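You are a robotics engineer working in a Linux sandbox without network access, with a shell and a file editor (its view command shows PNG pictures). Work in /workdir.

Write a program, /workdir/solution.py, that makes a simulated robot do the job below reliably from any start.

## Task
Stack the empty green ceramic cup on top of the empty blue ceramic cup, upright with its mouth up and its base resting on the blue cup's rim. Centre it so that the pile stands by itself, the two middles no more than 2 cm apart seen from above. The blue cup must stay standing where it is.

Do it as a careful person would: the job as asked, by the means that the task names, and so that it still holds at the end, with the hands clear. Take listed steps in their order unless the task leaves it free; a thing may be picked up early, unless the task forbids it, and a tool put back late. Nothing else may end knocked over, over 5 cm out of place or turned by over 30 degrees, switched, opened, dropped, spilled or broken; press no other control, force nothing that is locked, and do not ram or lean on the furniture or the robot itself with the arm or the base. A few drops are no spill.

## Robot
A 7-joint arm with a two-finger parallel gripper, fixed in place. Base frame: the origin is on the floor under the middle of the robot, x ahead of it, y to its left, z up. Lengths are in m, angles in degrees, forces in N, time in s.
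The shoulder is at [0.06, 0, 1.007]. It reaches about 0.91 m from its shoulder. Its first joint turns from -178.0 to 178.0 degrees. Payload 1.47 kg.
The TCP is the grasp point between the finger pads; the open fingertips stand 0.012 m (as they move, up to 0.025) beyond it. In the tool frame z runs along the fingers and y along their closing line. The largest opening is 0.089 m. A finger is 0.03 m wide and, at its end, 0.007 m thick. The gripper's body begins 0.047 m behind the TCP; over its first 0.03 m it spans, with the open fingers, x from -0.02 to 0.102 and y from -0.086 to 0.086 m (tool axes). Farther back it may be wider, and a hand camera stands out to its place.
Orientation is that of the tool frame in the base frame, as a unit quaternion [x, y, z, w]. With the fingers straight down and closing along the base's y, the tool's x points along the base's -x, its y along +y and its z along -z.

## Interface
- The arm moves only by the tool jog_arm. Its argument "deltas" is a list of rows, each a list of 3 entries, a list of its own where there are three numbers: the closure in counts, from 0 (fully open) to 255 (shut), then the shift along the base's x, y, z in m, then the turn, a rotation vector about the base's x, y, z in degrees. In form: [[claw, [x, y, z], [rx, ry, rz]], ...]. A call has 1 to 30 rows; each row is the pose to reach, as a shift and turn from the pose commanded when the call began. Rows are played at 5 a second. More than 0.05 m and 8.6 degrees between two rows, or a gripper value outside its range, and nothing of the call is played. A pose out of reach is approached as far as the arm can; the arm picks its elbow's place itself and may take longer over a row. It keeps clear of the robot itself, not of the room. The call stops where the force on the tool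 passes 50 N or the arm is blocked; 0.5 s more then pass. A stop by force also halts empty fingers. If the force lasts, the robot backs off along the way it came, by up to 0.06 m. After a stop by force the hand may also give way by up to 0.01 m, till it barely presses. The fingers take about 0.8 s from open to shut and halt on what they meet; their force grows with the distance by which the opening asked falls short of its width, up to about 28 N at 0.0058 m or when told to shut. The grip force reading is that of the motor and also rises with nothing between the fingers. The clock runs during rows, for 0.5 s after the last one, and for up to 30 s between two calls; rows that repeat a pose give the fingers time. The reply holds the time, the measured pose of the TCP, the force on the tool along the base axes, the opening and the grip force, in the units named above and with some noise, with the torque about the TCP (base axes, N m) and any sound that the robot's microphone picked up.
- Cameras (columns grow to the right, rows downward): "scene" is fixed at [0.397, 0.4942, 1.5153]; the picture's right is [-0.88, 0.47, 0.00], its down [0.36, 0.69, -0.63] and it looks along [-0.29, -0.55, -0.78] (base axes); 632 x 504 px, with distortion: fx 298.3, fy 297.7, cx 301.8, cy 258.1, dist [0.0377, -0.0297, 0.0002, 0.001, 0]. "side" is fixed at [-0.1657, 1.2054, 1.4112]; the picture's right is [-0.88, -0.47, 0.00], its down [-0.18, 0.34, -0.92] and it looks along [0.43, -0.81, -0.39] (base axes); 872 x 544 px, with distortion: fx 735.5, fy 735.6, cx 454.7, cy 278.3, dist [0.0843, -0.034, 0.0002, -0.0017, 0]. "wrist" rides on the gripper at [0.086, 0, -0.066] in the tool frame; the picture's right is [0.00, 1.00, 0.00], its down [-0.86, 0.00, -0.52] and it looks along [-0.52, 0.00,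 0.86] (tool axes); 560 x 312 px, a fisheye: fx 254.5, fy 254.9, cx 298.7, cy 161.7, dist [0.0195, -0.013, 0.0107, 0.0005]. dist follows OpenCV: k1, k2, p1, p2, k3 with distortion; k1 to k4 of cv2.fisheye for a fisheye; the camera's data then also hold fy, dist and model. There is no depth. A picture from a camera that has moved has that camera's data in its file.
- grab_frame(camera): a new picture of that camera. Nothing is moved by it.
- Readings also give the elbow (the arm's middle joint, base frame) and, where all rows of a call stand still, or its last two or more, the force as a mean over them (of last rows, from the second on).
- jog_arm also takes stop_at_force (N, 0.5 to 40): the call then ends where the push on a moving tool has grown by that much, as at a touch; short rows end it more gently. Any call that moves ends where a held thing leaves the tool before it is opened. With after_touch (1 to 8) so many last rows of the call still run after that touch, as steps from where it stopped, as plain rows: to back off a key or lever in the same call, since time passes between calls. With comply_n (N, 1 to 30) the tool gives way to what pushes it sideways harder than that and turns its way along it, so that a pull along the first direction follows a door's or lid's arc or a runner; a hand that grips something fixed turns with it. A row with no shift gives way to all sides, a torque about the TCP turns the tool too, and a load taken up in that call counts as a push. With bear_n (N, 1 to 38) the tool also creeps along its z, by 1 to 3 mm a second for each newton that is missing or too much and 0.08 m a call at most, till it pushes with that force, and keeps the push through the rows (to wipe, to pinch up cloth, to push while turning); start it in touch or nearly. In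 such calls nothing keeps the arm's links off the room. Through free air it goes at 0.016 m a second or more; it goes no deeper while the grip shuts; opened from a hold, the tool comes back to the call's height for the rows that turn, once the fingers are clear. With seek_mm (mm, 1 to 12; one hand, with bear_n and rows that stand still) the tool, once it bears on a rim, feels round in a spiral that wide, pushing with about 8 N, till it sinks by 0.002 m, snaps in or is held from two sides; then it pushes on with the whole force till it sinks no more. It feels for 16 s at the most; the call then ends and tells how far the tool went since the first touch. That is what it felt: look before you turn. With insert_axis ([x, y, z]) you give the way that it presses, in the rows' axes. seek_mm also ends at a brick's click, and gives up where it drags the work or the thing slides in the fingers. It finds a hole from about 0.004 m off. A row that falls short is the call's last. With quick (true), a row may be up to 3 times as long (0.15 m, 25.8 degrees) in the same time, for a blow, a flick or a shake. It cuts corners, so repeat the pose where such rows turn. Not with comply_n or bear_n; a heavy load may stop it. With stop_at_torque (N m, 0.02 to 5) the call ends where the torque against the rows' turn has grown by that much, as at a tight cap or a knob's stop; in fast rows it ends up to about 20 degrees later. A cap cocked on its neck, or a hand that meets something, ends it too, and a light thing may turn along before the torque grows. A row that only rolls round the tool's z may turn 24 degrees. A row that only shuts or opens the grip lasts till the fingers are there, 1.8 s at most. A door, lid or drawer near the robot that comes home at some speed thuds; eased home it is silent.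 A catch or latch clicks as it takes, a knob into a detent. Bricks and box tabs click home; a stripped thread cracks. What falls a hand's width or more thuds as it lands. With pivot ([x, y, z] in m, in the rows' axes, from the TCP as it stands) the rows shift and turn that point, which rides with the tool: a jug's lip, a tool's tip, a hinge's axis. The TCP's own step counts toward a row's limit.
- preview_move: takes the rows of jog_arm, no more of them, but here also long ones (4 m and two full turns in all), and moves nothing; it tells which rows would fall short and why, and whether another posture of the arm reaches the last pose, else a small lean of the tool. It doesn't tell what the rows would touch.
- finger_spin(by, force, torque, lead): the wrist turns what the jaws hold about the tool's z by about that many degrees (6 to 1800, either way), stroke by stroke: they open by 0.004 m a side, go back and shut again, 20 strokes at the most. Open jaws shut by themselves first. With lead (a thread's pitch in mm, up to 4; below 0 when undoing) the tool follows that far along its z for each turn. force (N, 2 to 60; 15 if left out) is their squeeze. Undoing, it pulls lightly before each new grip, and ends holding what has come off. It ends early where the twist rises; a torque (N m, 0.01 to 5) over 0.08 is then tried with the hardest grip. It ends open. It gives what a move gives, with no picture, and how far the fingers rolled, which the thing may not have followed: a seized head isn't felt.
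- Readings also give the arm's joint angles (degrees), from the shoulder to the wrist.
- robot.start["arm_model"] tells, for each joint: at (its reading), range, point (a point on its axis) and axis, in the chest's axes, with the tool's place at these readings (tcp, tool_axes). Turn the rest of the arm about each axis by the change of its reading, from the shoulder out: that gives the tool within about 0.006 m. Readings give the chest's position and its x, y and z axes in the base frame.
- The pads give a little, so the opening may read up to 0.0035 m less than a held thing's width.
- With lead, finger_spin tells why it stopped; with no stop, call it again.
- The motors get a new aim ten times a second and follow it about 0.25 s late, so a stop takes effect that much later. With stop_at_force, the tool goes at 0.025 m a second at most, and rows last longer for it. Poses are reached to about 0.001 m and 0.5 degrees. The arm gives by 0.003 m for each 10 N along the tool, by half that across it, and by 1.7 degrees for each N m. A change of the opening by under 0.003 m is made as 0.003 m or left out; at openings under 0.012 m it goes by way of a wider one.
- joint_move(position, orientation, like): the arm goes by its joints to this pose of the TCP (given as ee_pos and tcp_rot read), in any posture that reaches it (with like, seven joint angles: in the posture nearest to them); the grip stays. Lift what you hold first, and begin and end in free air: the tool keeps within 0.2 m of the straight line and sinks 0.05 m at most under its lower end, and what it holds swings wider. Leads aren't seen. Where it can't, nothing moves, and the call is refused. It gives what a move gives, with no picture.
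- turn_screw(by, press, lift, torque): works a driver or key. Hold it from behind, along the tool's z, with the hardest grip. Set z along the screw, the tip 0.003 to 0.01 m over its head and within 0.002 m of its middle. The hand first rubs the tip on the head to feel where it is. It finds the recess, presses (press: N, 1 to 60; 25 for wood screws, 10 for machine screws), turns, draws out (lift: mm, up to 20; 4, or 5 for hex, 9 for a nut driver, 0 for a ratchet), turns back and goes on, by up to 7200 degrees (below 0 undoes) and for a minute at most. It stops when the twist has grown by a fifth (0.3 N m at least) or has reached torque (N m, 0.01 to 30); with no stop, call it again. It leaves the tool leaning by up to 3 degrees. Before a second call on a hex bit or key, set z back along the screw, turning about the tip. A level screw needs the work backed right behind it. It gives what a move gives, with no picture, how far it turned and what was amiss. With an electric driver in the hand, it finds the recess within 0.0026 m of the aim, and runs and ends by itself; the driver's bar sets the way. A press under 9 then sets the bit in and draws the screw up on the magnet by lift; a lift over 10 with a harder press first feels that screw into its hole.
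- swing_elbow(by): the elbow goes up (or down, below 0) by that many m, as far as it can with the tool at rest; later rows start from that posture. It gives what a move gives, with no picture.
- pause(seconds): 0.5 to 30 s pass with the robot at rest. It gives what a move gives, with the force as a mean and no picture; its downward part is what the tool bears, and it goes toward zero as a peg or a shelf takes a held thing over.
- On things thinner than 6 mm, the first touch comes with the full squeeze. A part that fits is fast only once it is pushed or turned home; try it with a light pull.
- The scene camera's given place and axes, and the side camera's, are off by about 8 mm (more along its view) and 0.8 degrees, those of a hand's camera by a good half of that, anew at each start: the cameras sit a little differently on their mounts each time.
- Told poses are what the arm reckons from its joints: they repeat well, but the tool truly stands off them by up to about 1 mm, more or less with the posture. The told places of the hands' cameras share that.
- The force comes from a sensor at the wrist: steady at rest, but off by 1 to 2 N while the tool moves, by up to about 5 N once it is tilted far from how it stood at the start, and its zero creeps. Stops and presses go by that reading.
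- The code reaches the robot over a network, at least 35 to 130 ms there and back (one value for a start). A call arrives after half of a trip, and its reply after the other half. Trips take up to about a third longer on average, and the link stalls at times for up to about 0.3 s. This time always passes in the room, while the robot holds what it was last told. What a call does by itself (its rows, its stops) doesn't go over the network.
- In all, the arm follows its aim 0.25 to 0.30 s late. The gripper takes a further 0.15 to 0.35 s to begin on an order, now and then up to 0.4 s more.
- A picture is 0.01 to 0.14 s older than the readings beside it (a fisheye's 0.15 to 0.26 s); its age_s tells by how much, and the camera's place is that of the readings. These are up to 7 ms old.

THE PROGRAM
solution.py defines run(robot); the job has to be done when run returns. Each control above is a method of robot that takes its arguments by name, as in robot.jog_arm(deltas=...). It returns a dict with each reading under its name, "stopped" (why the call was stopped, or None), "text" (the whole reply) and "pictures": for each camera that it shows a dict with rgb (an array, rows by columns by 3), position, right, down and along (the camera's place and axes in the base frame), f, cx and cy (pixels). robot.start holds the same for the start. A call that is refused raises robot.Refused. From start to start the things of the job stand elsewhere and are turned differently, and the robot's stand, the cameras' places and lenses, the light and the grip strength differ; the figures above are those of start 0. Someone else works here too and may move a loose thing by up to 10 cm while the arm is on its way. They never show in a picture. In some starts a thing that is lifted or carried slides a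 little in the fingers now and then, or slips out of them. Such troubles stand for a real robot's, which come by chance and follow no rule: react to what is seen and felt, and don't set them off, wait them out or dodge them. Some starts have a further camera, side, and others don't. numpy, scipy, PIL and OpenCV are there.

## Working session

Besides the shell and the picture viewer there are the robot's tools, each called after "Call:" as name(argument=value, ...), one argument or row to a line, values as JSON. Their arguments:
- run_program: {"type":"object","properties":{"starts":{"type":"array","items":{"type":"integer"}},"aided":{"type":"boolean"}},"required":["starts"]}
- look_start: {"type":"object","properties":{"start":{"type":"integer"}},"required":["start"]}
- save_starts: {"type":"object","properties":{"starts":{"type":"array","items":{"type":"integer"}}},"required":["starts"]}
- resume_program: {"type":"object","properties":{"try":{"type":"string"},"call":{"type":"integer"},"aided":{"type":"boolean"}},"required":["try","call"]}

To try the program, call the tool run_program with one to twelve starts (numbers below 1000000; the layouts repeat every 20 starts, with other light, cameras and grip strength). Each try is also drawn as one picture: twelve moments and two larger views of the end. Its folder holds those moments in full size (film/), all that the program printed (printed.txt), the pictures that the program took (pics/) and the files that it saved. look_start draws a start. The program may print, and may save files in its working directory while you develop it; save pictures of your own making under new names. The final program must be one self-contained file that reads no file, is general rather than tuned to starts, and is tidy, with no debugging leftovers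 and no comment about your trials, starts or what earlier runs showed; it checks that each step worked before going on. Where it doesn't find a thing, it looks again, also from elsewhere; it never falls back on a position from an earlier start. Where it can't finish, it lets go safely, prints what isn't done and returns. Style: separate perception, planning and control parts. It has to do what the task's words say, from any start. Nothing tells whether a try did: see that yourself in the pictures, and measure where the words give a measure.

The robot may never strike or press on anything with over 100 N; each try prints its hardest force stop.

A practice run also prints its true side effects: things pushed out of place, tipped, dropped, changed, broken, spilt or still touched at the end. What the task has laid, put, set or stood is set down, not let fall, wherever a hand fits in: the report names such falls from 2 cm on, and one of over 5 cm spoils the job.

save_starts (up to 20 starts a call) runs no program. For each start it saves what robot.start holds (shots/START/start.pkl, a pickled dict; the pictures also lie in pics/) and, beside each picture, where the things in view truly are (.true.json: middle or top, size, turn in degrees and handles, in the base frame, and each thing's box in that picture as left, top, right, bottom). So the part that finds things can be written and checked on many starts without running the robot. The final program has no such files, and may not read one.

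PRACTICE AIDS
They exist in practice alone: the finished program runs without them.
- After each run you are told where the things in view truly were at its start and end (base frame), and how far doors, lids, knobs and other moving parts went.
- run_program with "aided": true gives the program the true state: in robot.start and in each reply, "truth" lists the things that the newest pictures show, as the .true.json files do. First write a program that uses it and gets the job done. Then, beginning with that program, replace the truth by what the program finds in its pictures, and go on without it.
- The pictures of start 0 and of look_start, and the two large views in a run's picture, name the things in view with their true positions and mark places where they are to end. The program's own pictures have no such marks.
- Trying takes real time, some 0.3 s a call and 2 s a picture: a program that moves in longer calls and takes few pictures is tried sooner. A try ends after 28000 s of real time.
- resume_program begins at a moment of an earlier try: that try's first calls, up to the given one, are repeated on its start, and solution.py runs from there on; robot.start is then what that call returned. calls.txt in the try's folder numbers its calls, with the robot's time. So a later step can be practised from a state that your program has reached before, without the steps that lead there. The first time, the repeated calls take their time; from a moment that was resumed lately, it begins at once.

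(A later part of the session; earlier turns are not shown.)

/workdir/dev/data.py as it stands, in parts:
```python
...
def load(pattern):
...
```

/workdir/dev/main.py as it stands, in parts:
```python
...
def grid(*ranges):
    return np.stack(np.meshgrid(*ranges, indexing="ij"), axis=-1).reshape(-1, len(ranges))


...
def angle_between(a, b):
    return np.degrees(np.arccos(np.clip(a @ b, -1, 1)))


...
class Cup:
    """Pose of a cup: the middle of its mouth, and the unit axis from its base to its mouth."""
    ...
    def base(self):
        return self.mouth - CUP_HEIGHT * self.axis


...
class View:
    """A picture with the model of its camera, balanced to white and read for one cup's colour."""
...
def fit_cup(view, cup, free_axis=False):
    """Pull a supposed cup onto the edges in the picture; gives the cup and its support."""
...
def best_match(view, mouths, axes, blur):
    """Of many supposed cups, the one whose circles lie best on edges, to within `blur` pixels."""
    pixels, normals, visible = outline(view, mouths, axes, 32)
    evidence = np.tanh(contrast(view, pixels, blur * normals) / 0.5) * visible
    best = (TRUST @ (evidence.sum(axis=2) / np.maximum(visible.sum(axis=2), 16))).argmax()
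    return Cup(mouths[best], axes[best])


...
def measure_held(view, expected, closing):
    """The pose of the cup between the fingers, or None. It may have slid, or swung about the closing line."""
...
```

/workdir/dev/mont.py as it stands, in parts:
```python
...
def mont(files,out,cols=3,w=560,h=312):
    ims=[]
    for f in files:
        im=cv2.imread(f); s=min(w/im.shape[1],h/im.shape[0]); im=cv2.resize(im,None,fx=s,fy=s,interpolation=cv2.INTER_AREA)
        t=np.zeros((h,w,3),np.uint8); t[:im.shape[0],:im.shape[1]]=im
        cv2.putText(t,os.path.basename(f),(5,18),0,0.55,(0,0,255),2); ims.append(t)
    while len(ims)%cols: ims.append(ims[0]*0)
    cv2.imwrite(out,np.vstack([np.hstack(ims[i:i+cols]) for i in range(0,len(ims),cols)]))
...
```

View /workdir/runs/014_start106/film.png

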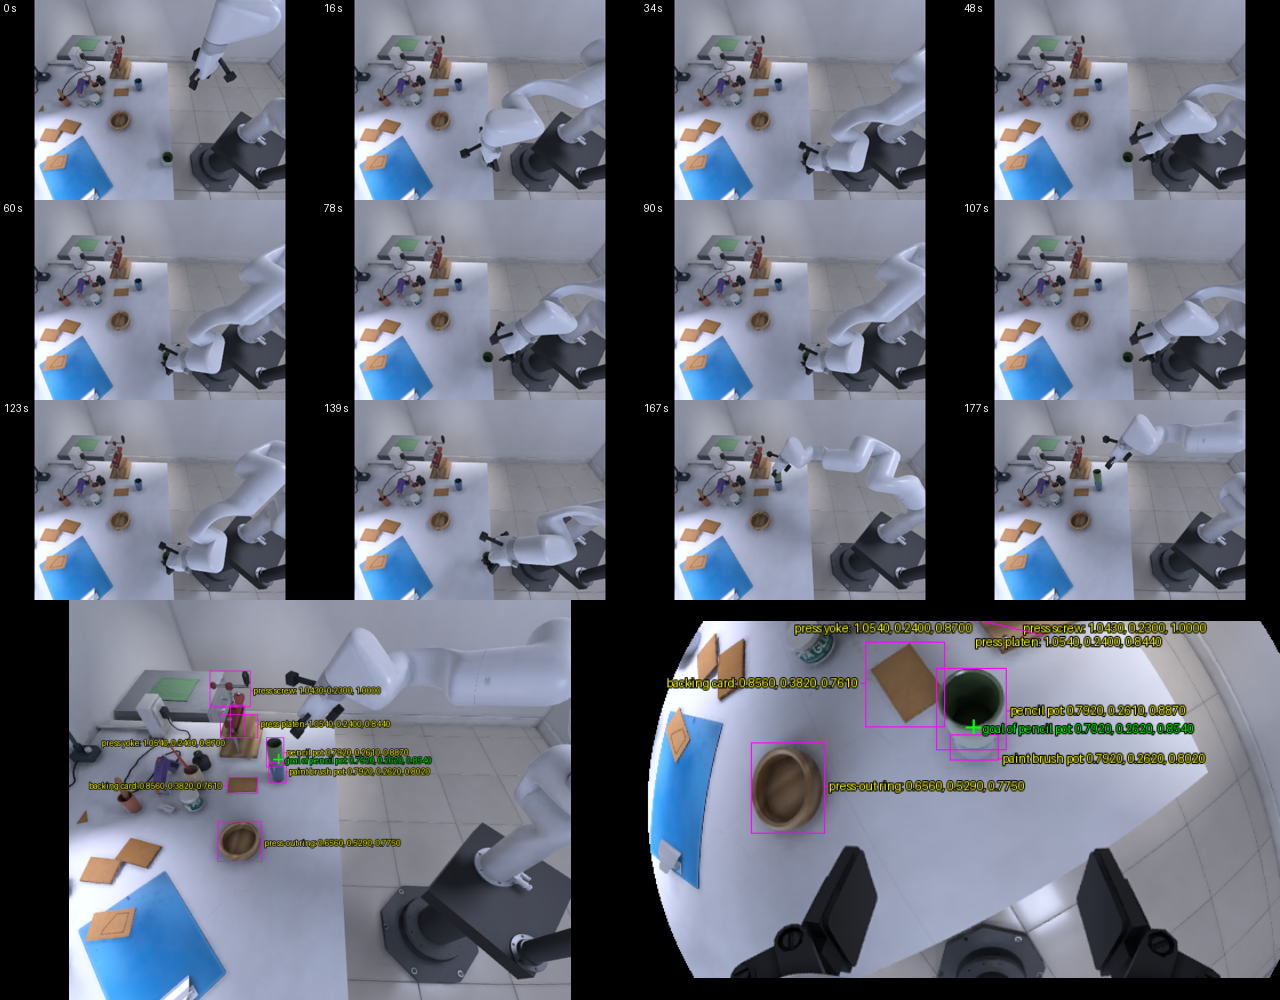

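```bash
cd /workdir; cut -c1-170 runs/014_start106/calls.txt | head -125
```

```text
1 4.0 s joint_move
2 4.1 s grab_frame
3 7.9 s jog_arm
4 8.0 s grab_frame
5 12.0 s jog_arm
6 12.0 s grab_frame
7 15.9 s jog_arm
8 16.0 s grab_frame
9 18.4 s jog_arm
10 18.4 s grab_frame
11 21.4 s jog_arm
12 23.4 s jog_arm
13 23.4 s grab_frame
14 27.7 s jog_arm
15 27.8 s grab_frame
16 30.3 s jog_arm
17 30.4 s grab_frame
18 32.6 s jog_arm
19 32.7 s grab_frame
20 33.9 s jog_arm
21 35.0 s jog_arm
22 36.6 s jog_arm
23 38.6 s jog_arm
24 40.2 s jog_arm
25 42.0 s jog_arm
26 44.4 s joint_move
27 44.5 s grab_frame
28 48.3 s jog_arm
29 48.3 s grab_frame
30 51.3 s jog_arm
31 53.3 s jog_arm
32 53.3 s grab_frame
33 57.7 s jog_arm
34 57.7 s grab_frame
35 60.1 s jog_arm
36 60.1 s grab_frame
37 61.7 s jog_arm
38 61.8 s grab_frame
39 63.0 s jog_arm
40 64.1 s jog_arm
41 65.7 s jog_arm
42 67.9 s jog_arm
43 69.5 s jog_arm
44 71.3 s jog_arm
45 73.7 s joint_move
46 73.8 s grab_frame
47 77.6 s jog_arm
48 77.6 s grab_frame
49 80.6 s jog_arm
50 82.6 s jog_arm
51 82.6 s grab_frame
52 87.0 s jog_arm
53 87.0 s grab_frame
54 89.7 s jog_arm
55 89.8 s grab_frame
56 91.4 s jog_arm
57 91.4 s grab_frame
58 92.7 s jog_arm
59 93.7 s jog_arm
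60 95.3 s jog_arm
61 97.3 s jog_arm
62 98.9 s jog_arm
63 100.8 s jog_arm
64 103.0 s joint_move
65 103.0 s grab_frame
66 106.8 s jog_arm
67 106.9 s grab_frame
68 109.8 s jog_arm
69 111.8 s jog_arm
70 111.9 s grab_frame
71 116.2 s jog_arm
72 116.3 s grab_frame
73 118.6 s jog_arm
74 118.7 s grab_frame
75 120.3 s jog_arm
76 120.3 s grab_frame
77 121.6 s jog_arm
78 122.6 s jog_arm
79 124.2 s jog_arm
80 126.2 s jog_arm
81 127.8 s jog_arm
82 129.6 s jog_arm
83 132.0 s joint_move
84 132.0 s grab_frame
85 135.8 s jog_arm
86 135.9 s grab_frame
87 138.8 s jog_arm
88 140.8 s jog_arm
89 140.9 s grab_frame
90 145.2 s jog_arm
91 145.3 s grab_frame
92 148.0 s jog_arm
93 148.1 s grab_frame
94 149.7 s jog_arm
95 149.8 s grab_frame
96 152.2 s jog_arm
97 152.3 s grab_frame
98 154.7 s jog_arm
99 154.8 s grab_frame
100 157.2 s jog_arm
101 157.3 s grab_frame
102 159.7 s jog_arm
103 159.8 s grab_frame
104 162.2 s jog_arm
105 162.3 s grab_frame
106 164.7 s jog_arm
107 164.8 s grab_frame
108 167.4 s jog_arm
109 167.4 s grab_frame
110 169.7 s jog_arm
111 169.8 s grab_frame
112 171.6 s jog_arm
113 173.6 s jog_arm
114 175.0 s jog_arm
115 175.1 s grab_frame
116 177.0 s jog_arm
```

```bash
cd /workdir; md5sum solution.py dev/main.py; ls runs/014_start106 runs/014_start106/pics | head -90; cat runs/014_start106/printed.txt; cat runs/014_start106/pics/$(ls runs/014_start106/pics | grep json | sed -n 12p); cat dev/mont.py
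```

```text
9bf42418b8adf200bdd9150d6f68c40b  solution.py
9bf42418b8adf200bdd9150d6f68c40b  dev/main.py
runs/014_start106:
calls.txt
film
film.png
pics
printed.txt
solution.py

runs/014_start106/pics:
000_scene.json
000_scene.png
000_side.json
000_side.png
000_wrist.json
000_wrist.png
002_wrist.json
002_wrist.png
005_wrist.json
005_wrist.png
007_wrist.json
007_wrist.png
010_wrist.json
010_wrist.png
012_wrist.json
012_wrist.png
016_wrist.json
016_wrist.png
019_wrist.json
019_wrist.png
021_wrist.json
021_wrist.png
023_wrist.json
023_wrist.png
033_wrist.json
033_wrist.png
036_wrist.json
036_wrist.png
039_wrist.json
039_wrist.png
042_wrist.json
042_wrist.png
045_wrist.json
045_wrist.png
047_wrist.json
047_wrist.png
057_wrist.json
057_wrist.png
060_wrist.json
060_wrist.png
063_wrist.json
063_wrist.png
066_wrist.json
066_wrist.png
069_wrist.json
069_wrist.png
071_wrist.json
071_wrist.png
081_wrist.json
081_wrist.png
084_wrist.json
084_wrist.png
087_wrist.json
087_wrist.png
090_wrist.json
090_wrist.png
092_wrist.json
092_wrist.png
094_wrist.json
094_wrist.png
104_wrist.json
104_wrist.png
106_wrist.json
106_wrist.png
110_wrist.json
110_wrist.png
112_wrist.json
112_wrist.png
115_wrist.json
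115_wrist.png
117_wrist.json
117_wrist.png
119_wrist.json
119_wrist.png
121_wrist.json
121_wrist.png
124_wrist.json
124_wrist.png
126_wrist.json
126_wrist.png
128_wrist.json
Setback: the green cup has slid too far in the fingers.
Setback: the green cup has slid too far in the fingers.
Setback: the green cup has slid too far in the fingers.
Setback: the green cup has slid too far in the fingers.
Done: the green cup stands on the blue cup, 0.7 mm off its middle.
{"position": [0.3316, 0.4989, 0.9404], "right": [0.333, -0.9429, -0.0043], "down": [-0.9428, -0.3331, 0.0166], "along": [-0.0171, -0.0014, -0.9999], "f": 254.5, "cx": 298.7, "cy": 161.7, "fy": 254.9, "dist": [0.0195, -0.013, 0.0107, 0.0005], "model": "fisheye", "age_s": 0.165}import sys,glob,cv2,numpy as np,os
def mont(files,out,cols=3,w=560,h=312):
    ims=[]
    for f in files:
        im=cv2.imread(f); s=min(w/im.shape[1],h/im.shape[0]); im=cv2.resize(im,None,fx=s,fy=s,interpolation=cv2.INTER_AREA)
        t=np.zeros((h,w,3),np.uint8); t[:im.shape[0],:im.shape[1]]=im
        cv2.putText(t,os.path.basename(f),(5,18),0,0.55,(0,0,255),2); ims.append(t)
    while len(ims)%cols: ims.append(ims[0]*0)
    cv2.imwrite(out,np.vstack([np.hstack(ims[i:i+cols]) for i in range(0,len(ims),cols)]))
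if __name__=='__main__':
    mont(sorted(glob.glob(sys.argv[1]+'/pics/*'+(sys.argv[2] if len(sys.argv)>2 else '')+'.png')),'/tmp/m.png')
```

```bash
cd /workdir; cat > dev/slides.py <<'E'
"""Offline: from the wrist pictures of an unaided run, where the green cup sat in the tool frame."""
import sys, glob, json, os, numpy as np
from PIL import Image
sys.path.insert(0,'/workdir/dev')
import main as M
from scipy.spatial.transform import Rotation as R
c,s=np.cos(np.radians(31)),np.sin(np.radians(31))
CAM=np.array([[0,1,0],[-c,0,-s],[-s,0,c]])
for d in sys.argv[1:]:
    print(d, open(d+'/printed.txt').read().count('slid'))
    for f in sorted(glob.glob(d+'/pics/*_wrist.json')):
        p=json.load(open(f)); p['rgb']=np.array(Image.open(f[:-5]+'.png').convert('RGB'))
        v=M.View(p,'green'); Rt=v.axes.T@CAM; tcp=v.position-Rt@M.CAMERA_ON_TOOL
        if tcp[2]>0.94 or (0.875<tcp[2]<0.9): continue
        cup=M.measure_held(v,M.Cup(tcp+0.025*M.UP,M.UP),Rt[:,1])
        if cup is None: print('  ',os.path.basename(f)[:3],'tcp',tcp.round(3),'none'); continue
        print('  ',os.path.basename(f)[:3],'tcp',tcp.round(3),'mouth over tcp %.1f'%(1000*(cup.mouth-tcp)[2]),'base z %.4f'%cup.base[2],'lean %.1f'%M.angle_between(cup.axis,M.UP))
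E
python3 dev/slides.py runs/014_start106 runs/014_start104 runs/014_start109 runs/015_start115 runs/015_start116 runs/015_start118
python3 - <<'E'
import sys; sys.path.insert(0,'/workdir/dev')
from mont import mont
mont([f'/workdir/runs/014_start106/pics/{n}_wrist.png' for n in ('021','023','045','047','069','071','092','094')],'/tmp/m.png',cols=2)
E
```

```text
runs/014_start106 4
   007 tcp [0.321 0.465 0.939] none
   019 tcp [0.293 0.486 0.82 ] mouth over tcp 24.5 base z 0.7596 lean 0.8
   021 tcp [0.293 0.486 0.82 ] mouth over tcp 21.3 base z 0.7567 lean 0.2
   023 tcp [0.292 0.486 0.84 ] mouth over tcp 1.3 base z 0.7565 lean 0.1
   042 tcp [0.292 0.485 0.82 ] mouth over tcp 21.5 base z 0.7563 lean 0.2
   045 tcp [0.292 0.485 0.82 ] mouth over tcp 22.0 base z 0.7567 lean 0.2
   047 tcp [0.292 0.485 0.84 ] none
   066 tcp [0.293 0.486 0.82 ] mouth over tcp 24.4 base z 0.7597 lean 0.9
   069 tcp [0.292 0.486 0.82 ] mouth over tcp 21.5 base z 0.7569 lean 0.2
   071 tcp [0.292 0.485 0.84 ] mouth over tcp 2.1 base z 0.7568 lean 0.6
   090 tcp [0.292 0.486 0.82 ] mouth over tcp 24.3 base z 0.7595 lean 0.9
   092 tcp [0.292 0.486 0.82 ] mouth over tcp 21.5 base z 0.7569 lean 0.2
   094 tcp [0.291 0.485 0.84 ] none
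   112 tcp [0.293 0.486 0.82 ] mouth over tcp 21.7 base z 0.7572 lean 0.2
   115 tcp [0.293 0.486 0.82 ] mouth over tcp 23.0 base z 0.7584 lean 0.2
   117 tcp [0.292 0.486 0.84 ] mouth over tcp 24.0 base z 0.7792 lean 0.3
   119 tcp [0.377 0.447 0.841] mouth over tcp 23.0 base z 0.7788 lean 0.8
   121 tcp [0.461 0.409 0.841] mouth over tcp 22.3 base z 0.7783 lean 0.7
   124 tcp [0.545 0.372 0.84 ] none
   126 tcp [0.629 0.333 0.841] none
   128 tcp [0.713 0.295 0.841] mouth over tcp 22.4 base z 0.7782 lean 0.5
   130 tcp [0.714 0.295 0.924] mouth over tcp 16.7 base z 0.8554 lean 1.0
   133 tcp [0.792 0.261 0.929] mouth over tcp 16.6 base z 0.8603 lean 0.1
   135 tcp [0.793 0.261 0.91 ] none
runs/014_start104 1
   018 tcp [0.388 0.544 0.821] mouth over tcp 24.3 base z 0.7604 lean 0.2
   021 tcp [0.388 0.543 0.821] mouth over tcp 25.4 base z 0.7614 lean 0.4
   023 tcp [0.387 0.542 0.841] mouth over tcp 25.0 base z 0.7812 lean 0.2
   025 tcp [0.458 0.485 0.841] mouth over tcp 24.9 base z 0.7811 lean 0.5
   028 tcp [0.528 0.428 0.842] mouth over tcp 25.4 base z 0.7820 lean 0.3
   030 tcp [0.598 0.37  0.841] mouth over tcp 12.9 base z 0.7692 lean 3.6
   053 tcp [0.6   0.371 0.822] mouth over tcp 24.2 base z 0.7607 lean 0.2
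   055 tcp [0.6   0.371 0.821] mouth over tcp 25.0 base z 0.7614 lean 0.2
   057 tcp [0.599 0.37  0.841] mouth over tcp 25.1 base z 0.7806 lean 0.1
   060 tcp [0.669 0.313 0.842] mouth over tcp 20.9 base z 0.7775 lean 2.2
   062 tcp [0.67  0.314 0.929] mouth over tcp 20.8 base z 0.8645 lean 0.7
   065 tcp [0.739 0.261 0.929] mouth over tcp 21.0 base z 0.8647 lean 0.3
   067 tcp [0.74  0.261 0.91 ] mouth over tcp 21.0 base z 0.8462 lean 0.1
runs/014_start109 2
   019 tcp [0.394 0.343 0.82 ] mouth over tcp 22.9 base z 0.7580 lean 0.5
   021 tcp [0.394 0.343 0.82 ] mouth over tcp 25.6 base z 0.7606 lean 0.8
   023 tcp [0.393 0.342 0.84 ] mouth over tcp 25.4 base z 0.7800 lean 0.8
   026 tcp [0.456 0.28  0.841] mouth over tcp 2.3 base z 0.7587 lean 2.2
   045 tcp [0.443 0.283 0.82 ] mouth over tcp 22.8 base z 0.7580 lean 0.4
   047 tcp [0.443 0.283 0.82 ] mouth over tcp 25.4 base z 0.7606 lean 0.7
   049 tcp [0.443 0.283 0.84 ] mouth over tcp 2.1 base z 0.7574 lean 0.4
   068 tcp [0.443 0.284 0.82 ] mouth over tcp 23.3 base z 0.7580 lean 0.4
   071 tcp [0.443 0.284 0.82 ] mouth over tcp 25.6 base z 0.7606 lean 0.6
   073 tcp [0.443 0.282 0.84 ] mouth over tcp 24.7 base z 0.7794 lean 0.5
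   075 tcp [0.513 0.215 0.84 ] mouth over tcp 23.6 base z 0.7789 lean 0.8
   078 tcp [0.584 0.147 0.842] mouth over tcp 24.1 base z 0.7815 lean 1.0
   080 tcp [0.584 0.149 0.924] mouth over tcp 23.3 base z 0.8628 lean 1.0
   083 tcp [0.647 0.092 0.925] mouth over tcp 23.4 base z 0.8639 lean 0.6
   085 tcp [0.647 0.092 0.905] mouth over tcp 23.3 base z 0.8436 lean 0.4
runs/015_start115 3
   030 tcp [0.377 0.587 0.821] mouth over tcp 24.7 base z 0.7610 lean 0.4
   032 tcp [0.376 0.588 0.822] mouth over tcp 24.7 base z 0.7614 lean 0.3
   034 tcp [0.376 0.588 0.841] mouth over tcp 24.6 base z 0.7810 lean 0.2
   037 tcp [0.429 0.52  0.842] mouth over tcp 24.4 base z 0.7812 lean 0.3
   039 tcp [0.484 0.451 0.842] mouth over tcp 4.3 base z 0.7610 lean 0.9
   060 tcp [0.481 0.451 0.82 ] mouth over tcp 25.3 base z 0.7607 lean 0.4
   062 tcp [0.481 0.451 0.821] mouth over tcp 26.3 base z 0.7619 lean 0.2
   064 tcp [0.481 0.451 0.841] mouth over tcp 26.4 base z 0.7819 lean 0.2
   067 tcp [0.534 0.382 0.841] mouth over tcp 4.7 base z 0.7610 lean 0.7
   086 tcp [0.529 0.382 0.82 ] mouth over tcp 24.4 base z 0.7596 lean 0.3
   088 tcp [0.529 0.382 0.82 ] mouth over tcp 27.0 base z 0.7622 lean 0.1
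   090 tcp [0.529 0.382 0.841] mouth over tcp 4.8 base z 0.7604 lean 0.5
   108 tcp [0.529 0.382 0.822] mouth over tcp 24.2 base z 0.7610 lean 0.4
   111 tcp [0.529 0.382 0.822] mouth over tcp 25.2 base z 0.7621 lean 0.2
   113 tcp [0.528 0.38  0.842] mouth over tcp 24.9 base z 0.7817 lean 0.5
   115 tcp [0.587 0.313 0.842] mouth over tcp 25.2 base z 0.7822 lean 0.2
   117 tcp [0.645 0.244 0.842] mouth over tcp 24.3 base z 0.7812 lean 0.3
   120 tcp [0.645 0.245 0.925] mouth over tcp 24.9 base z 0.8645 lean 0.2
   122 tcp [0.699 0.18  0.926] mouth over tcp 24.1 base z 0.8649 lean 0.6
   124 tcp [0.699 0.18  0.907] mouth over tcp 25.4 base z 0.8476 lean 0.2
runs/015_start116 1
   007 tcp [0.325 0.489 0.939] none
   019 tcp [0.3   0.523 0.821] mouth over tcp 21.3 base z 0.7576 lean 0.2
   021 tcp [0.3   0.523 0.821] mouth over tcp 23.7 base z 0.7600 lean 0.4
   023 tcp [0.299 0.523 0.841] mouth over tcp 23.9 base z 0.7801 lean 0.2
   026 tcp [0.353 0.464 0.841] mouth over tcp 1.5 base z 0.7573 lean 0.4
   045 tcp [0.35  0.463 0.821] mouth over tcp 22.1 base z 0.7578 lean 0.4
   047 tcp [0.35  0.463 0.821] mouth over tcp 24.3 base z 0.7600 lean 0.4
   049 tcp [0.349 0.463 0.841] mouth over tcp 24.5 base z 0.7802 lean 0.3
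   052 tcp [0.404 0.404 0.84 ] mouth over tcp 25.6 base z 0.7808 lean 0.4
   054 tcp [0.457 0.345 0.839] mouth over tcp 21.3 base z 0.7758 lean 1.0
   056 tcp [0.513 0.286 0.844] mouth over tcp 21.4 base z 0.7802 lean 0.6
   059 tcp [0.568 0.227 0.843] mouth over tcp 20.9 base z 0.7788 lean 0.3
   061 tcp [0.568 0.228 0.928] mouth over tcp 22.2 base z 0.8651 lean 0.4
   064 tcp [0.628 0.163 0.926] mouth over tcp 22.5 base z 0.8630 lean 0.3
   066 tcp [0.628 0.164 0.908] mouth over tcp 21.1 base z 0.8440 lean 0.3
runs/015_start118 1
   007 tcp [0.344 0.512 0.938] none
   019 tcp [0.31  0.542 0.82 ] mouth over tcp 17.2 base z 0.7525 lean 0.5
   021 tcp [0.31  0.542 0.82 ] none
   023 tcp [0.309 0.542 0.84 ] mouth over tcp 19.2 base z 0.7746 lean 0.6
   026 tcp [0.349 0.495 0.841] none
   045 tcp [0.348 0.495 0.821] mouth over tcp 19.3 base z 0.7555 lean 0.1
   047 tcp [0.348 0.495 0.822] none
   049 tcp [0.347 0.495 0.841] none
   052 tcp [0.387 0.452 0.842] none
   054 tcp [0.387 0.453 0.924] none
   057 tcp [0.446 0.387 0.925] none
   059 tcp [0.446 0.387 0.907] none
```

View /tmp/m.png

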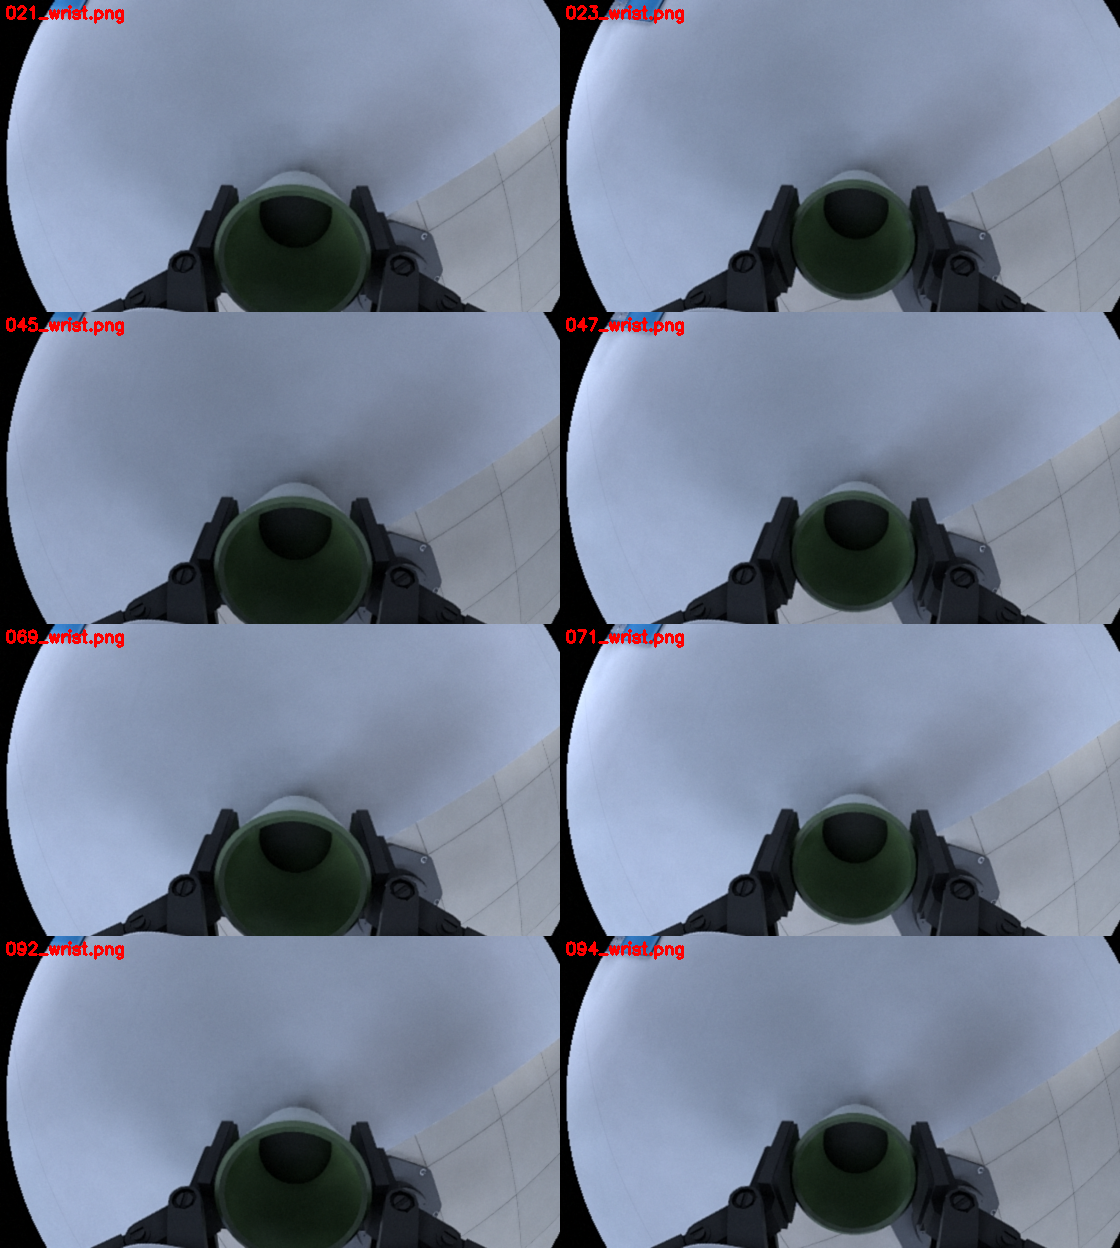

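```bash
cd /workdir; cat > dev/margin.py <<'E'
"""Offline: best support of the held cup in each low wrist picture, searching over the unknown mount offset."""
import sys, glob, json, os, numpy as np
from PIL import Image
from multiprocessing import Pool
sys.path.insert(0,'/workdir/dev')
import main as M
c,s=np.cos(np.radians(31)),np.sin(np.radians(31))
CAM=np.array([[0,1,0],[-c,0,-s],[-s,0,c]])
def one(d):
    out=[]; off=None
    for f in sorted(glob.glob(d+'/pics/*_wrist.json')):
        p=json.load(open(f)); p['rgb']=np.array(Image.open(f[:-5]+'.png').convert('RGB'))
        v=M.View(p,'green'); Rt=v.axes.T@CAM; tcp=v.position-Rt@M.CAMERA_ON_TOOL
        if tcp[2]>0.935 or (0.875<tcp[2]<0.895) or M.angle_between(Rt[:,2],-M.UP)<20: continue
        g=M.grid(np.arange(-.012,.0121,.0015),np.arange(-.009,.0091,.0015),np.arange(-.004,.034,.003))
        mouths=tcp+g[:,:1]*np.cross(Rt[:,1],M.UP)+g[:,1:2]*Rt[:,1]+g[:,2:]*M.UP
        cup=M.best_match(v,mouths,np.tile(M.UP,(len(mouths),1)),2.0)
        cup,sup=M.fit_cup(v,cup,True)
        out.append((sup,os.path.basename(f)[:3],1000*(cup.mouth-tcp)@Rt[:,1],1000*(cup.mouth-tcp)[2],cup.base[2]))
    return d,out
if __name__=='__main__':
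    ds=sorted(x for a in sys.argv[1:] for x in glob.glob(a))
    for d,o in Pool(4).map(one,ds):
        print(d,'n',len(o),'support min %.2f (%s) median %.2f'%(min(o)[0],min(o)[1],np.median([x[0] for x in o])),'camera off along closing line %.1f mm'%np.median([x[2] for x in o]),'| mouth over tcp',[int(round(x[3])) for x in o])
E
python3 dev/margin.py 'runs/014*' 'runs/015*'
```

```text
runs/014_start100 n 8 support min 0.73 (045) median 0.78 camera off along closing line 0.6 mm | mouth over tcp [24, 26, 26, 26, 25, 25, 26, 26]
runs/014_start101 n 8 support min 0.74 (021) median 0.78 camera off along closing line 0.5 mm | mouth over tcp [25, 26, 26, 26, 26, 27, 26, 26]
runs/014_start102 n 8 support min 0.75 (045) median 0.79 camera off along closing line -5.4 mm | mouth over tcp [24, 25, 26, 25, 25, 25, 26, 25]
runs/014_start103 n 7 support min 0.77 (021) median 0.81 camera off along closing line -4.3 mm | mouth over tcp [24, 25, 25, 25, 25, 25, 25]
runs/014_start104 n 13 support min 0.56 (030) median 0.80 camera off along closing line -1.0 mm | mouth over tcp [24, 25, 25, 25, 25, 16, 24, 25, 25, 21, 21, 21, 21]
runs/014_start105 n 8 support min 0.69 (035) median 0.78 camera off along closing line -0.3 mm | mouth over tcp [29, 30, 30, 30, 30, 32, 31, 32]
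runs/014_start106 n 23 support min 0.78 (119) median 0.85 camera off along closing line -2.2 mm | mouth over tcp [22, 21, 1, 21, 22, 2, 22, 21, 2, 21, 22, 2, 21, 22, 21, 21, 21, 21, 21, 21, 17, 17, 17]
runs/014_start107 n 10 support min 0.71 (031) median 0.78 camera off along closing line -2.5 mm | mouth over tcp [24, 25, 24, 24, 25, 25, 23, 24, 24, 24]
runs/014_start108 n 9 support min 0.72 (023) median 0.75 camera off along closing line 1.4 mm | mouth over tcp [32, 33, 33, 32, 33, 34, 33, 34, 34]
runs/014_start109 n 15 support min 0.59 (026) median 0.81 camera off along closing line -0.8 mm | mouth over tcp [23, 26, 26, 6, 23, 25, 2, 23, 26, 25, 24, 23, 23, 23, 23]
runs/015_start110 n 12 support min 0.72 (021) median 0.78 camera off along closing line 3.2 mm | mouth over tcp [25, 26, 26, 26, 26, 26, 26, 26, 26, 26, 26, 26]
runs/015_start111 n 10 support min 0.01 (007) median 0.78 camera off along closing line 1.3 mm | mouth over tcp [30, 17, 16, 16, 16, 17, 16, 16, 16, 17]
runs/015_start112 n 8 support min 0.74 (046) median 0.78 camera off along closing line 2.0 mm | mouth over tcp [24, 26, 26, 26, 26, 26, 25, 26]
runs/015_start113 n 9 support min 0.65 (037) median 0.73 camera off along closing line -1.2 mm | mouth over tcp [24, 24, 25, 26, 24, 24, 24, 24, 24]
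runs/015_start114 n 7 support min 0.73 (037) median 0.78 camera off along closing line 1.4 mm | mouth over tcp [22, 22, 22, 24, 23, 23, 22]
runs/015_start115 n 20 support min 0.76 (117) median 0.80 camera off along closing line -1.1 mm | mouth over tcp [25, 25, 25, 24, 4, 25, 26, 26, 5, 24, 27, 5, 24, 25, 25, 25, 25, 25, 24, 25]
runs/015_start116 n 14 support min 0.68 (064) median 0.73 camera off along closing line -0.5 mm | mouth over tcp [21, 24, 24, 1, 22, 24, 24, 26, 21, 21, 21, 22, 23, 21]
runs/015_start117 n 7 support min 0.69 (038) median 0.84 camera off along closing line 1.1 mm | mouth over tcp [19, 18, 18, 20, 18, 18, 18]
runs/015_start118 n 11 support min 0.70 (021) median 0.81 camera off along closing line 6.0 mm | mouth over tcp [20, 21, 21, -1, 19, 19, 19, 19, 19, 19, 19]
runs/015_start119 n 6 support min 0.68 (033) median 0.73 camera off along closing line -2.3 mm | mouth over tcp [31, 34, 32, 33, 32, 33]
```

Call:
run_program(
  starts=[1220,2341,3462,4583,5604,6725,7846,8967,9088,10109],
)

```text
start 1220: the program ran to its end; ended at 55 s after 36 calls; force stops 0; side effects: none; picture: runs/016_start1220/film.png
truly, at the start (base frame, m): pencil pot middle [0.296, 0.412, 0.802], turned -176.0 degrees; paint brush pot middle [0.583, 0.27, 0.802], turned -65.0 degrees
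truly, at the end (base frame, m): pencil pot middle [0.583, 0.27, 0.887], turned 152.0 degrees; paint brush pot middle [0.583, 0.27, 0.802], turned -65.0 degrees; press-out ring middle [0.585, 0.458, 0.775], turned -45.0 degrees; backing card middle [0.785, 0.311, 0.761], turned -41.0 degrees
truly, parts that move: board clip turns from 0 (shut) to 28 (open) degrees: -0 at the start, -0 to -0 on the way, -0 at the end; press screw turns from 0 (shut) to 1800 (open) degrees: 0 at the start, 0 to 0 on the way, 0 at the end; press yoke slides from 0 (shut) to 60 (open) mm: 0 at the start, 0 to 0 on the way, 0 at the end; press platen slides from 0 (shut) to 14 (open) mm: -0 at the start, -0 to -0 on the way, -0 at the end
Done: the green cup stands on the blue cup, 0.6 mm off its middle.

start 2341: the program ran to its end; ended at 51 s after 34 calls; force stops 0; side effects: none; picture: runs/016_start2341/film.png
truly, at the start (base frame, m): pencil pot middle [0.35, 0.465, 0.802], turned -3.0 degrees; paint brush pot middle [0.587, 0.32, 0.802], turned 2.0 degrees
truly, at the end (base frame, m): pencil pot middle [0.586, 0.319, 0.887], turned -29.0 degrees; paint brush pot middle [0.587, 0.32, 0.802], turned 2.0 degrees; press-out ring middle [0.621, 0.494, 0.775], turned -45.0 degrees; backing card middle [0.82, 0.347, 0.761], turned -41.0 degrees
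truly, parts that move: board clip turns from 0 (shut) to 28 (open) degrees: -0 at the start, -0 to -0 on the way, -0 at the end; press screw turns from 0 (shut) to 1800 (open) degrees: 0 at the start, 0 to 0 on the way, 0 at the end; press yoke slides from 0 (shut) to 60 (open) mm: 0 at the start, 0 to 0 on the way, 0 at the end
Done: the green cup stands on the blue cup, 0.8 mm off its middle.

start 3462: the program ran to its end; ended at 54 s after 36 calls; force stops 0; side effects: none; picture: runs/016_start3462/film.png
truly, at the start (base frame, m): pencil pot middle [0.328, 0.58, 0.802], turned -132.0 degrees; paint brush pot middle [0.433, 0.279, 0.802], turned -136.0 degrees
truly, at the end (base frame, m): pencil pot middle [0.433, 0.28, 0.887], turned -160.0 degrees; paint brush pot middle [0.433, 0.279, 0.802], turned -136.0 degrees; press-out ring middle [0.585, 0.458, 0.775], turned -45.0 degrees
truly, parts that move: board clip turns from 0 (shut) to 28 (open) degrees: -0 at the start, -0 to -0 on the way, -0 at the end
Done: the green cup stands on the blue cup, 0.4 mm off its middle.

start 4583: the program ran to its end; ended at 52 s after 34 calls; force stops 0; side effects: none; picture: runs/016_start4583/film.png
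truly, at the start (base frame, m): pencil pot middle [0.523, 0.365, 0.802], turned -46.0 degrees; paint brush pot middle [0.535, 0.183, 0.802], turned 38.0 degrees; press-out ring middle [0.621, 0.494, 0.775], turned -45.0 degrees
truly, at the end (base frame, m): pencil pot middle [0.535, 0.184, 0.887], turned -63.0 degrees; paint brush pot middle [0.535, 0.183, 0.802], turned 38.0 degrees
Done: the green cup stands on the blue cup, 1.5 mm off its middle.

start 5604: the program ran to its end; ended at 58 s after 38 calls; force stops 0; side effects: none; picture: runs/016_start5604/film.png
truly, at the start (base frame, m): pencil pot middle [0.387, 0.543, 0.802], turned 86.0 degrees; paint brush pot middle [0.739, 0.261, 0.802], turned 84.0 degrees
truly, at the end (base frame, m): pencil pot middle [0.739, 0.261, 0.887], turned 53.0 degrees; paint brush pot middle [0.739, 0.261, 0.802], turned 84.0 degrees; backing card middle [0.82, 0.346, 0.761], turned -41.0 degrees; press-out ring middle [0.621, 0.494, 0.775], turned -45.0 degrees; press screw middle [1.008, 0.195, 1.0], turned to 0.0 degrees (shut 0.0, open 1800.0); press yoke middle [1.018, 0.205, 0.87], slid to 0.0 (shut 0.0, open 0.06); glue jar lid middle [0.856, 0.523, 0.817], turned -35.0 degrees; press platen middle [1.018, 0.205, 0.844], slid to -0.0 (shut 0.0, open 0.014); glue brush middle [0.944, 0.472, 0.848], turned 105.0 degrees
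truly, parts that move: board clip turns from 0 (shut) to 28 (open) degrees: -0 at the start, -0 to -0 on the way, -0 at the end; press platen slides from 0 (shut) to 14 (open) mm: -0 at the start, -0 to -0 on the way, -0 at the end; press yoke slides from 0 (shut) to 60 (open) mm: 0 at the start, 0 to 0 on the way, 0 at the end; press screw turns from 0 (shut) to 1800 (open) degrees: 0 at the start, 0 to 0 on the way, 0 at the end; glue gun trigger turns from 0 (shut) to 16 (open) degrees: -0 at the start, -0 to -0 on the way, -0 at the end; glue gun switch slides from 0 (shut) to 7 (open) mm: 0 at the start, 0 to 0 on the way, 0 at the end; hot-melt stick slides from 0 (shut) to 64 (open) mm: 0 at the start, 0 to 0 on the way, 0 at the end
Done: the green cup stands on the blue cup, 0.5 mm off its middle.

start 6725: the program ran to its end; ended at 51 s after 34 calls; force stops 0; side effects: none; picture: runs/016_start6725/film.png
truly, at the start (base frame, m): pencil pot middle [0.515, 0.34, 0.802], turned 114.0 degrees; paint brush pot middle [0.655, 0.178, 0.802], turned -167.0 degrees
truly, at the end (base frame, m): pencil pot middle [0.655, 0.179, 0.887], turned 95.0 degrees; paint brush pot middle [0.655, 0.178, 0.802], turned -167.0 degrees
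truly, parts that move: press screw turns from 0 (shut) to 1800 (open) degrees: 0 at the start, 0 to 0 on the way, 0 at the end; press yoke slides from 0 (shut) to 60 (open) mm: 0 at the start, 0 to 0 on the way, 0 at the end; press platen slides from 0 (shut) to 14 (open) mm: -0 at the start, -0 to -0 on the way, -0 at the end
Done: the green cup stands on the blue cup, 0.6 mm off its middle.

start 7846: the program ran to its end; ended at 60 s after 40 calls; force stops 0; side effects: none; picture: runs/016_start7846/film.png
truly, at the start (base frame, m): pencil pot middle [0.293, 0.487, 0.802], turned -99.0 degrees; paint brush pot middle [0.792, 0.262, 0.802], turned 80.0 degrees
truly, at the end (base frame, m): pencil pot middle [0.792, 0.263, 0.887], turned -104.0 degrees; paint brush pot middle [0.792, 0.262, 0.802], turned 80.0 degrees; press screw middle [1.043, 0.23, 1.0], turned to 0.0 degrees (shut 0.0, open 1800.0); backing card middle [0.855, 0.382, 0.761], turned -41.0 degrees; press-out ring middle [0.656, 0.529, 0.775], turned -45.0 degrees; press yoke middle [1.053, 0.241, 0.87], slid to 0.0 (shut 0.0, open 0.06); press platen middle [1.053, 0.241, 0.844], slid to -0.0 (shut 0.0, open 0.014)
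truly, parts that move: board clip turns from 0 (shut) to 28 (open) degrees: -0 at the start, -0 to -0 on the way, -0 at the end; press platen slides from 0 (shut) to 14 (open) mm: -0 at the start, -0 to -0 on the way, -0 at the end; press yoke slides from 0 (shut) to 60 (open) mm: 0 at the start, 0 to 0 on the way, 0 at the end; press screw turns from 0 (shut) to 1800 (open) degrees: 0 at the start, 0 to 0 on the way, 0 at the end; glue gun trigger turns from 0 (shut) to 16 (open) degrees: -0 at the start, -0 to -0 on the way, -0 at the end; hot-melt stick slides from 0 (shut) to 64 (open) mm: 0 at the start, 0 to 0 on the way, 0 at the end; glue gun switch slides from 0 (shut) to 7 (open) mm: 0 at the start, 0 to 0 on the way, 0 at the end
Done: the green cup stands on the blue cup, 0.4 mm off its middle.

start 8967: the program ran to its end; ended at 58 s after 40 calls; force stops 0; side effects: none; picture: runs/016_start8967/film.png
truly, at the start (base frame, m): pencil pot middle [0.175, 0.484, 0.802], turned -10.0 degrees; paint brush pot middle [0.631, 0.315, 0.802], turned 167.0 degrees
truly, at the end (base frame, m): pencil pot middle [0.631, 0.315, 0.887], turned -48.0 degrees; paint brush pot middle [0.631, 0.315, 0.802], turned 167.0 degrees; press-out ring middle [0.585, 0.458, 0.775], turned -45.0 degrees; backing card middle [0.785, 0.311, 0.761], turned -41.0 degrees; glue jar lid middle [0.82, 0.488, 0.817], turned -35.0 degrees; glue jar middle [0.82, 0.488, 0.79], turned -35.0 degrees
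truly, parts that move: board clip turns from 0 (shut) to 28 (open) degrees: -0 at the start, -0 to -0 on the way, -0 at the end; press screw turns from 0 (shut) to 1800 (open) degrees: 0 at the start, 0 to 0 on the way, 0 at the end; press yoke slides from 0 (shut) to 60 (open) mm: 0 at the start, 0 to 0 on the way, 0 at the end; press platen slides from 0 (shut) to 14 (open) mm: -0 at the start, -0 to -0 on the way, -0 at the end; glue gun switch slides from 0 (shut) to 7 (open) mm: 0 at the start, 0 to 0 on the way, 0 at the end; glue gun trigger turns from 0 (shut) to 16 (open) degrees: -0 at the start, -0 to -0 on the way, -0 at the end; hot-melt stick slides from 0 (shut) to 64 (open) mm: 0 at the start, 0 to 0 on the way, 0 at the end
Done: the green cup stands on the blue cup, 0.7 mm off its middle.

start 9088: the program ran to its end; ended at 72 s after 47 calls; force stops 0; side effects: none; picture: runs/016_start9088/film.png
truly, at the start (base frame, m): pencil pot middle [0.372, 0.427, 0.802], turned -89.0 degrees; paint brush pot middle [0.616, 0.164, 0.802], turned 123.0 degrees
truly, at the end (base frame, m): pencil pot middle [0.616, 0.163, 0.887], turned -129.0 degrees; paint brush pot middle [0.616, 0.164, 0.802], turned 123.0 degrees
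truly, parts that move: board clip turns from 0 (shut) to 28 (open) degrees: -0 at the start, -0 to -0 on the way, -0 at the end; press platen slides from 0 (shut) to 14 (open) mm: -0 at the start, -0 to -0 on the way, -0 at the end; press yoke slides from 0 (shut) to 60 (open) mm: 0 at the start, 0 to 0 on the way, 0 at the end; press screw turns from 0 (shut) to 1800 (open) degrees: 0 at the start, 0 to 0 on the way, 0 at the end
Setback: the green cup has moved.
Done: the green cup stands on the blue cup, 0.5 mm off its middle.

start 10109: the program ran to its end; ended at 53 s after 36 calls; force stops 0; side effects: none; picture: runs/016_start10109/film.png
truly, at the start (base frame, m): pencil pot middle [0.394, 0.343, 0.802], turned -68.0 degrees; paint brush pot middle [0.647, 0.093, 0.802], turned 115.0 degrees
truly, at the end (base frame, m): pencil pot middle [0.647, 0.093, 0.887], turned -108.0 degrees; paint brush pot middle [0.647, 0.093, 0.802], turned 115.0 degrees; backing card middle [0.785, 0.311, 0.761], turned -41.0 degrees; press screw middle [0.972, 0.16, 1.0], turned to 0.0 degrees (shut 0.0, open 1800.0)
truly, parts that move: press platen slides from 0 (shut) to 14 (open) mm: -0 at the start, -0 to -0 on the way, -0 at the end; press yoke slides from 0 (shut) to 60 (open) mm: 0 at the start, 0 to 0 on the way, 0 at the end; press screw turns from 0 (shut) to 1800 (open) degrees: 0 at the start, 0 to 0 on the way, 0 at the end
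Done: the green cup stands on the blue cup, 0.2 mm off its middle.
```

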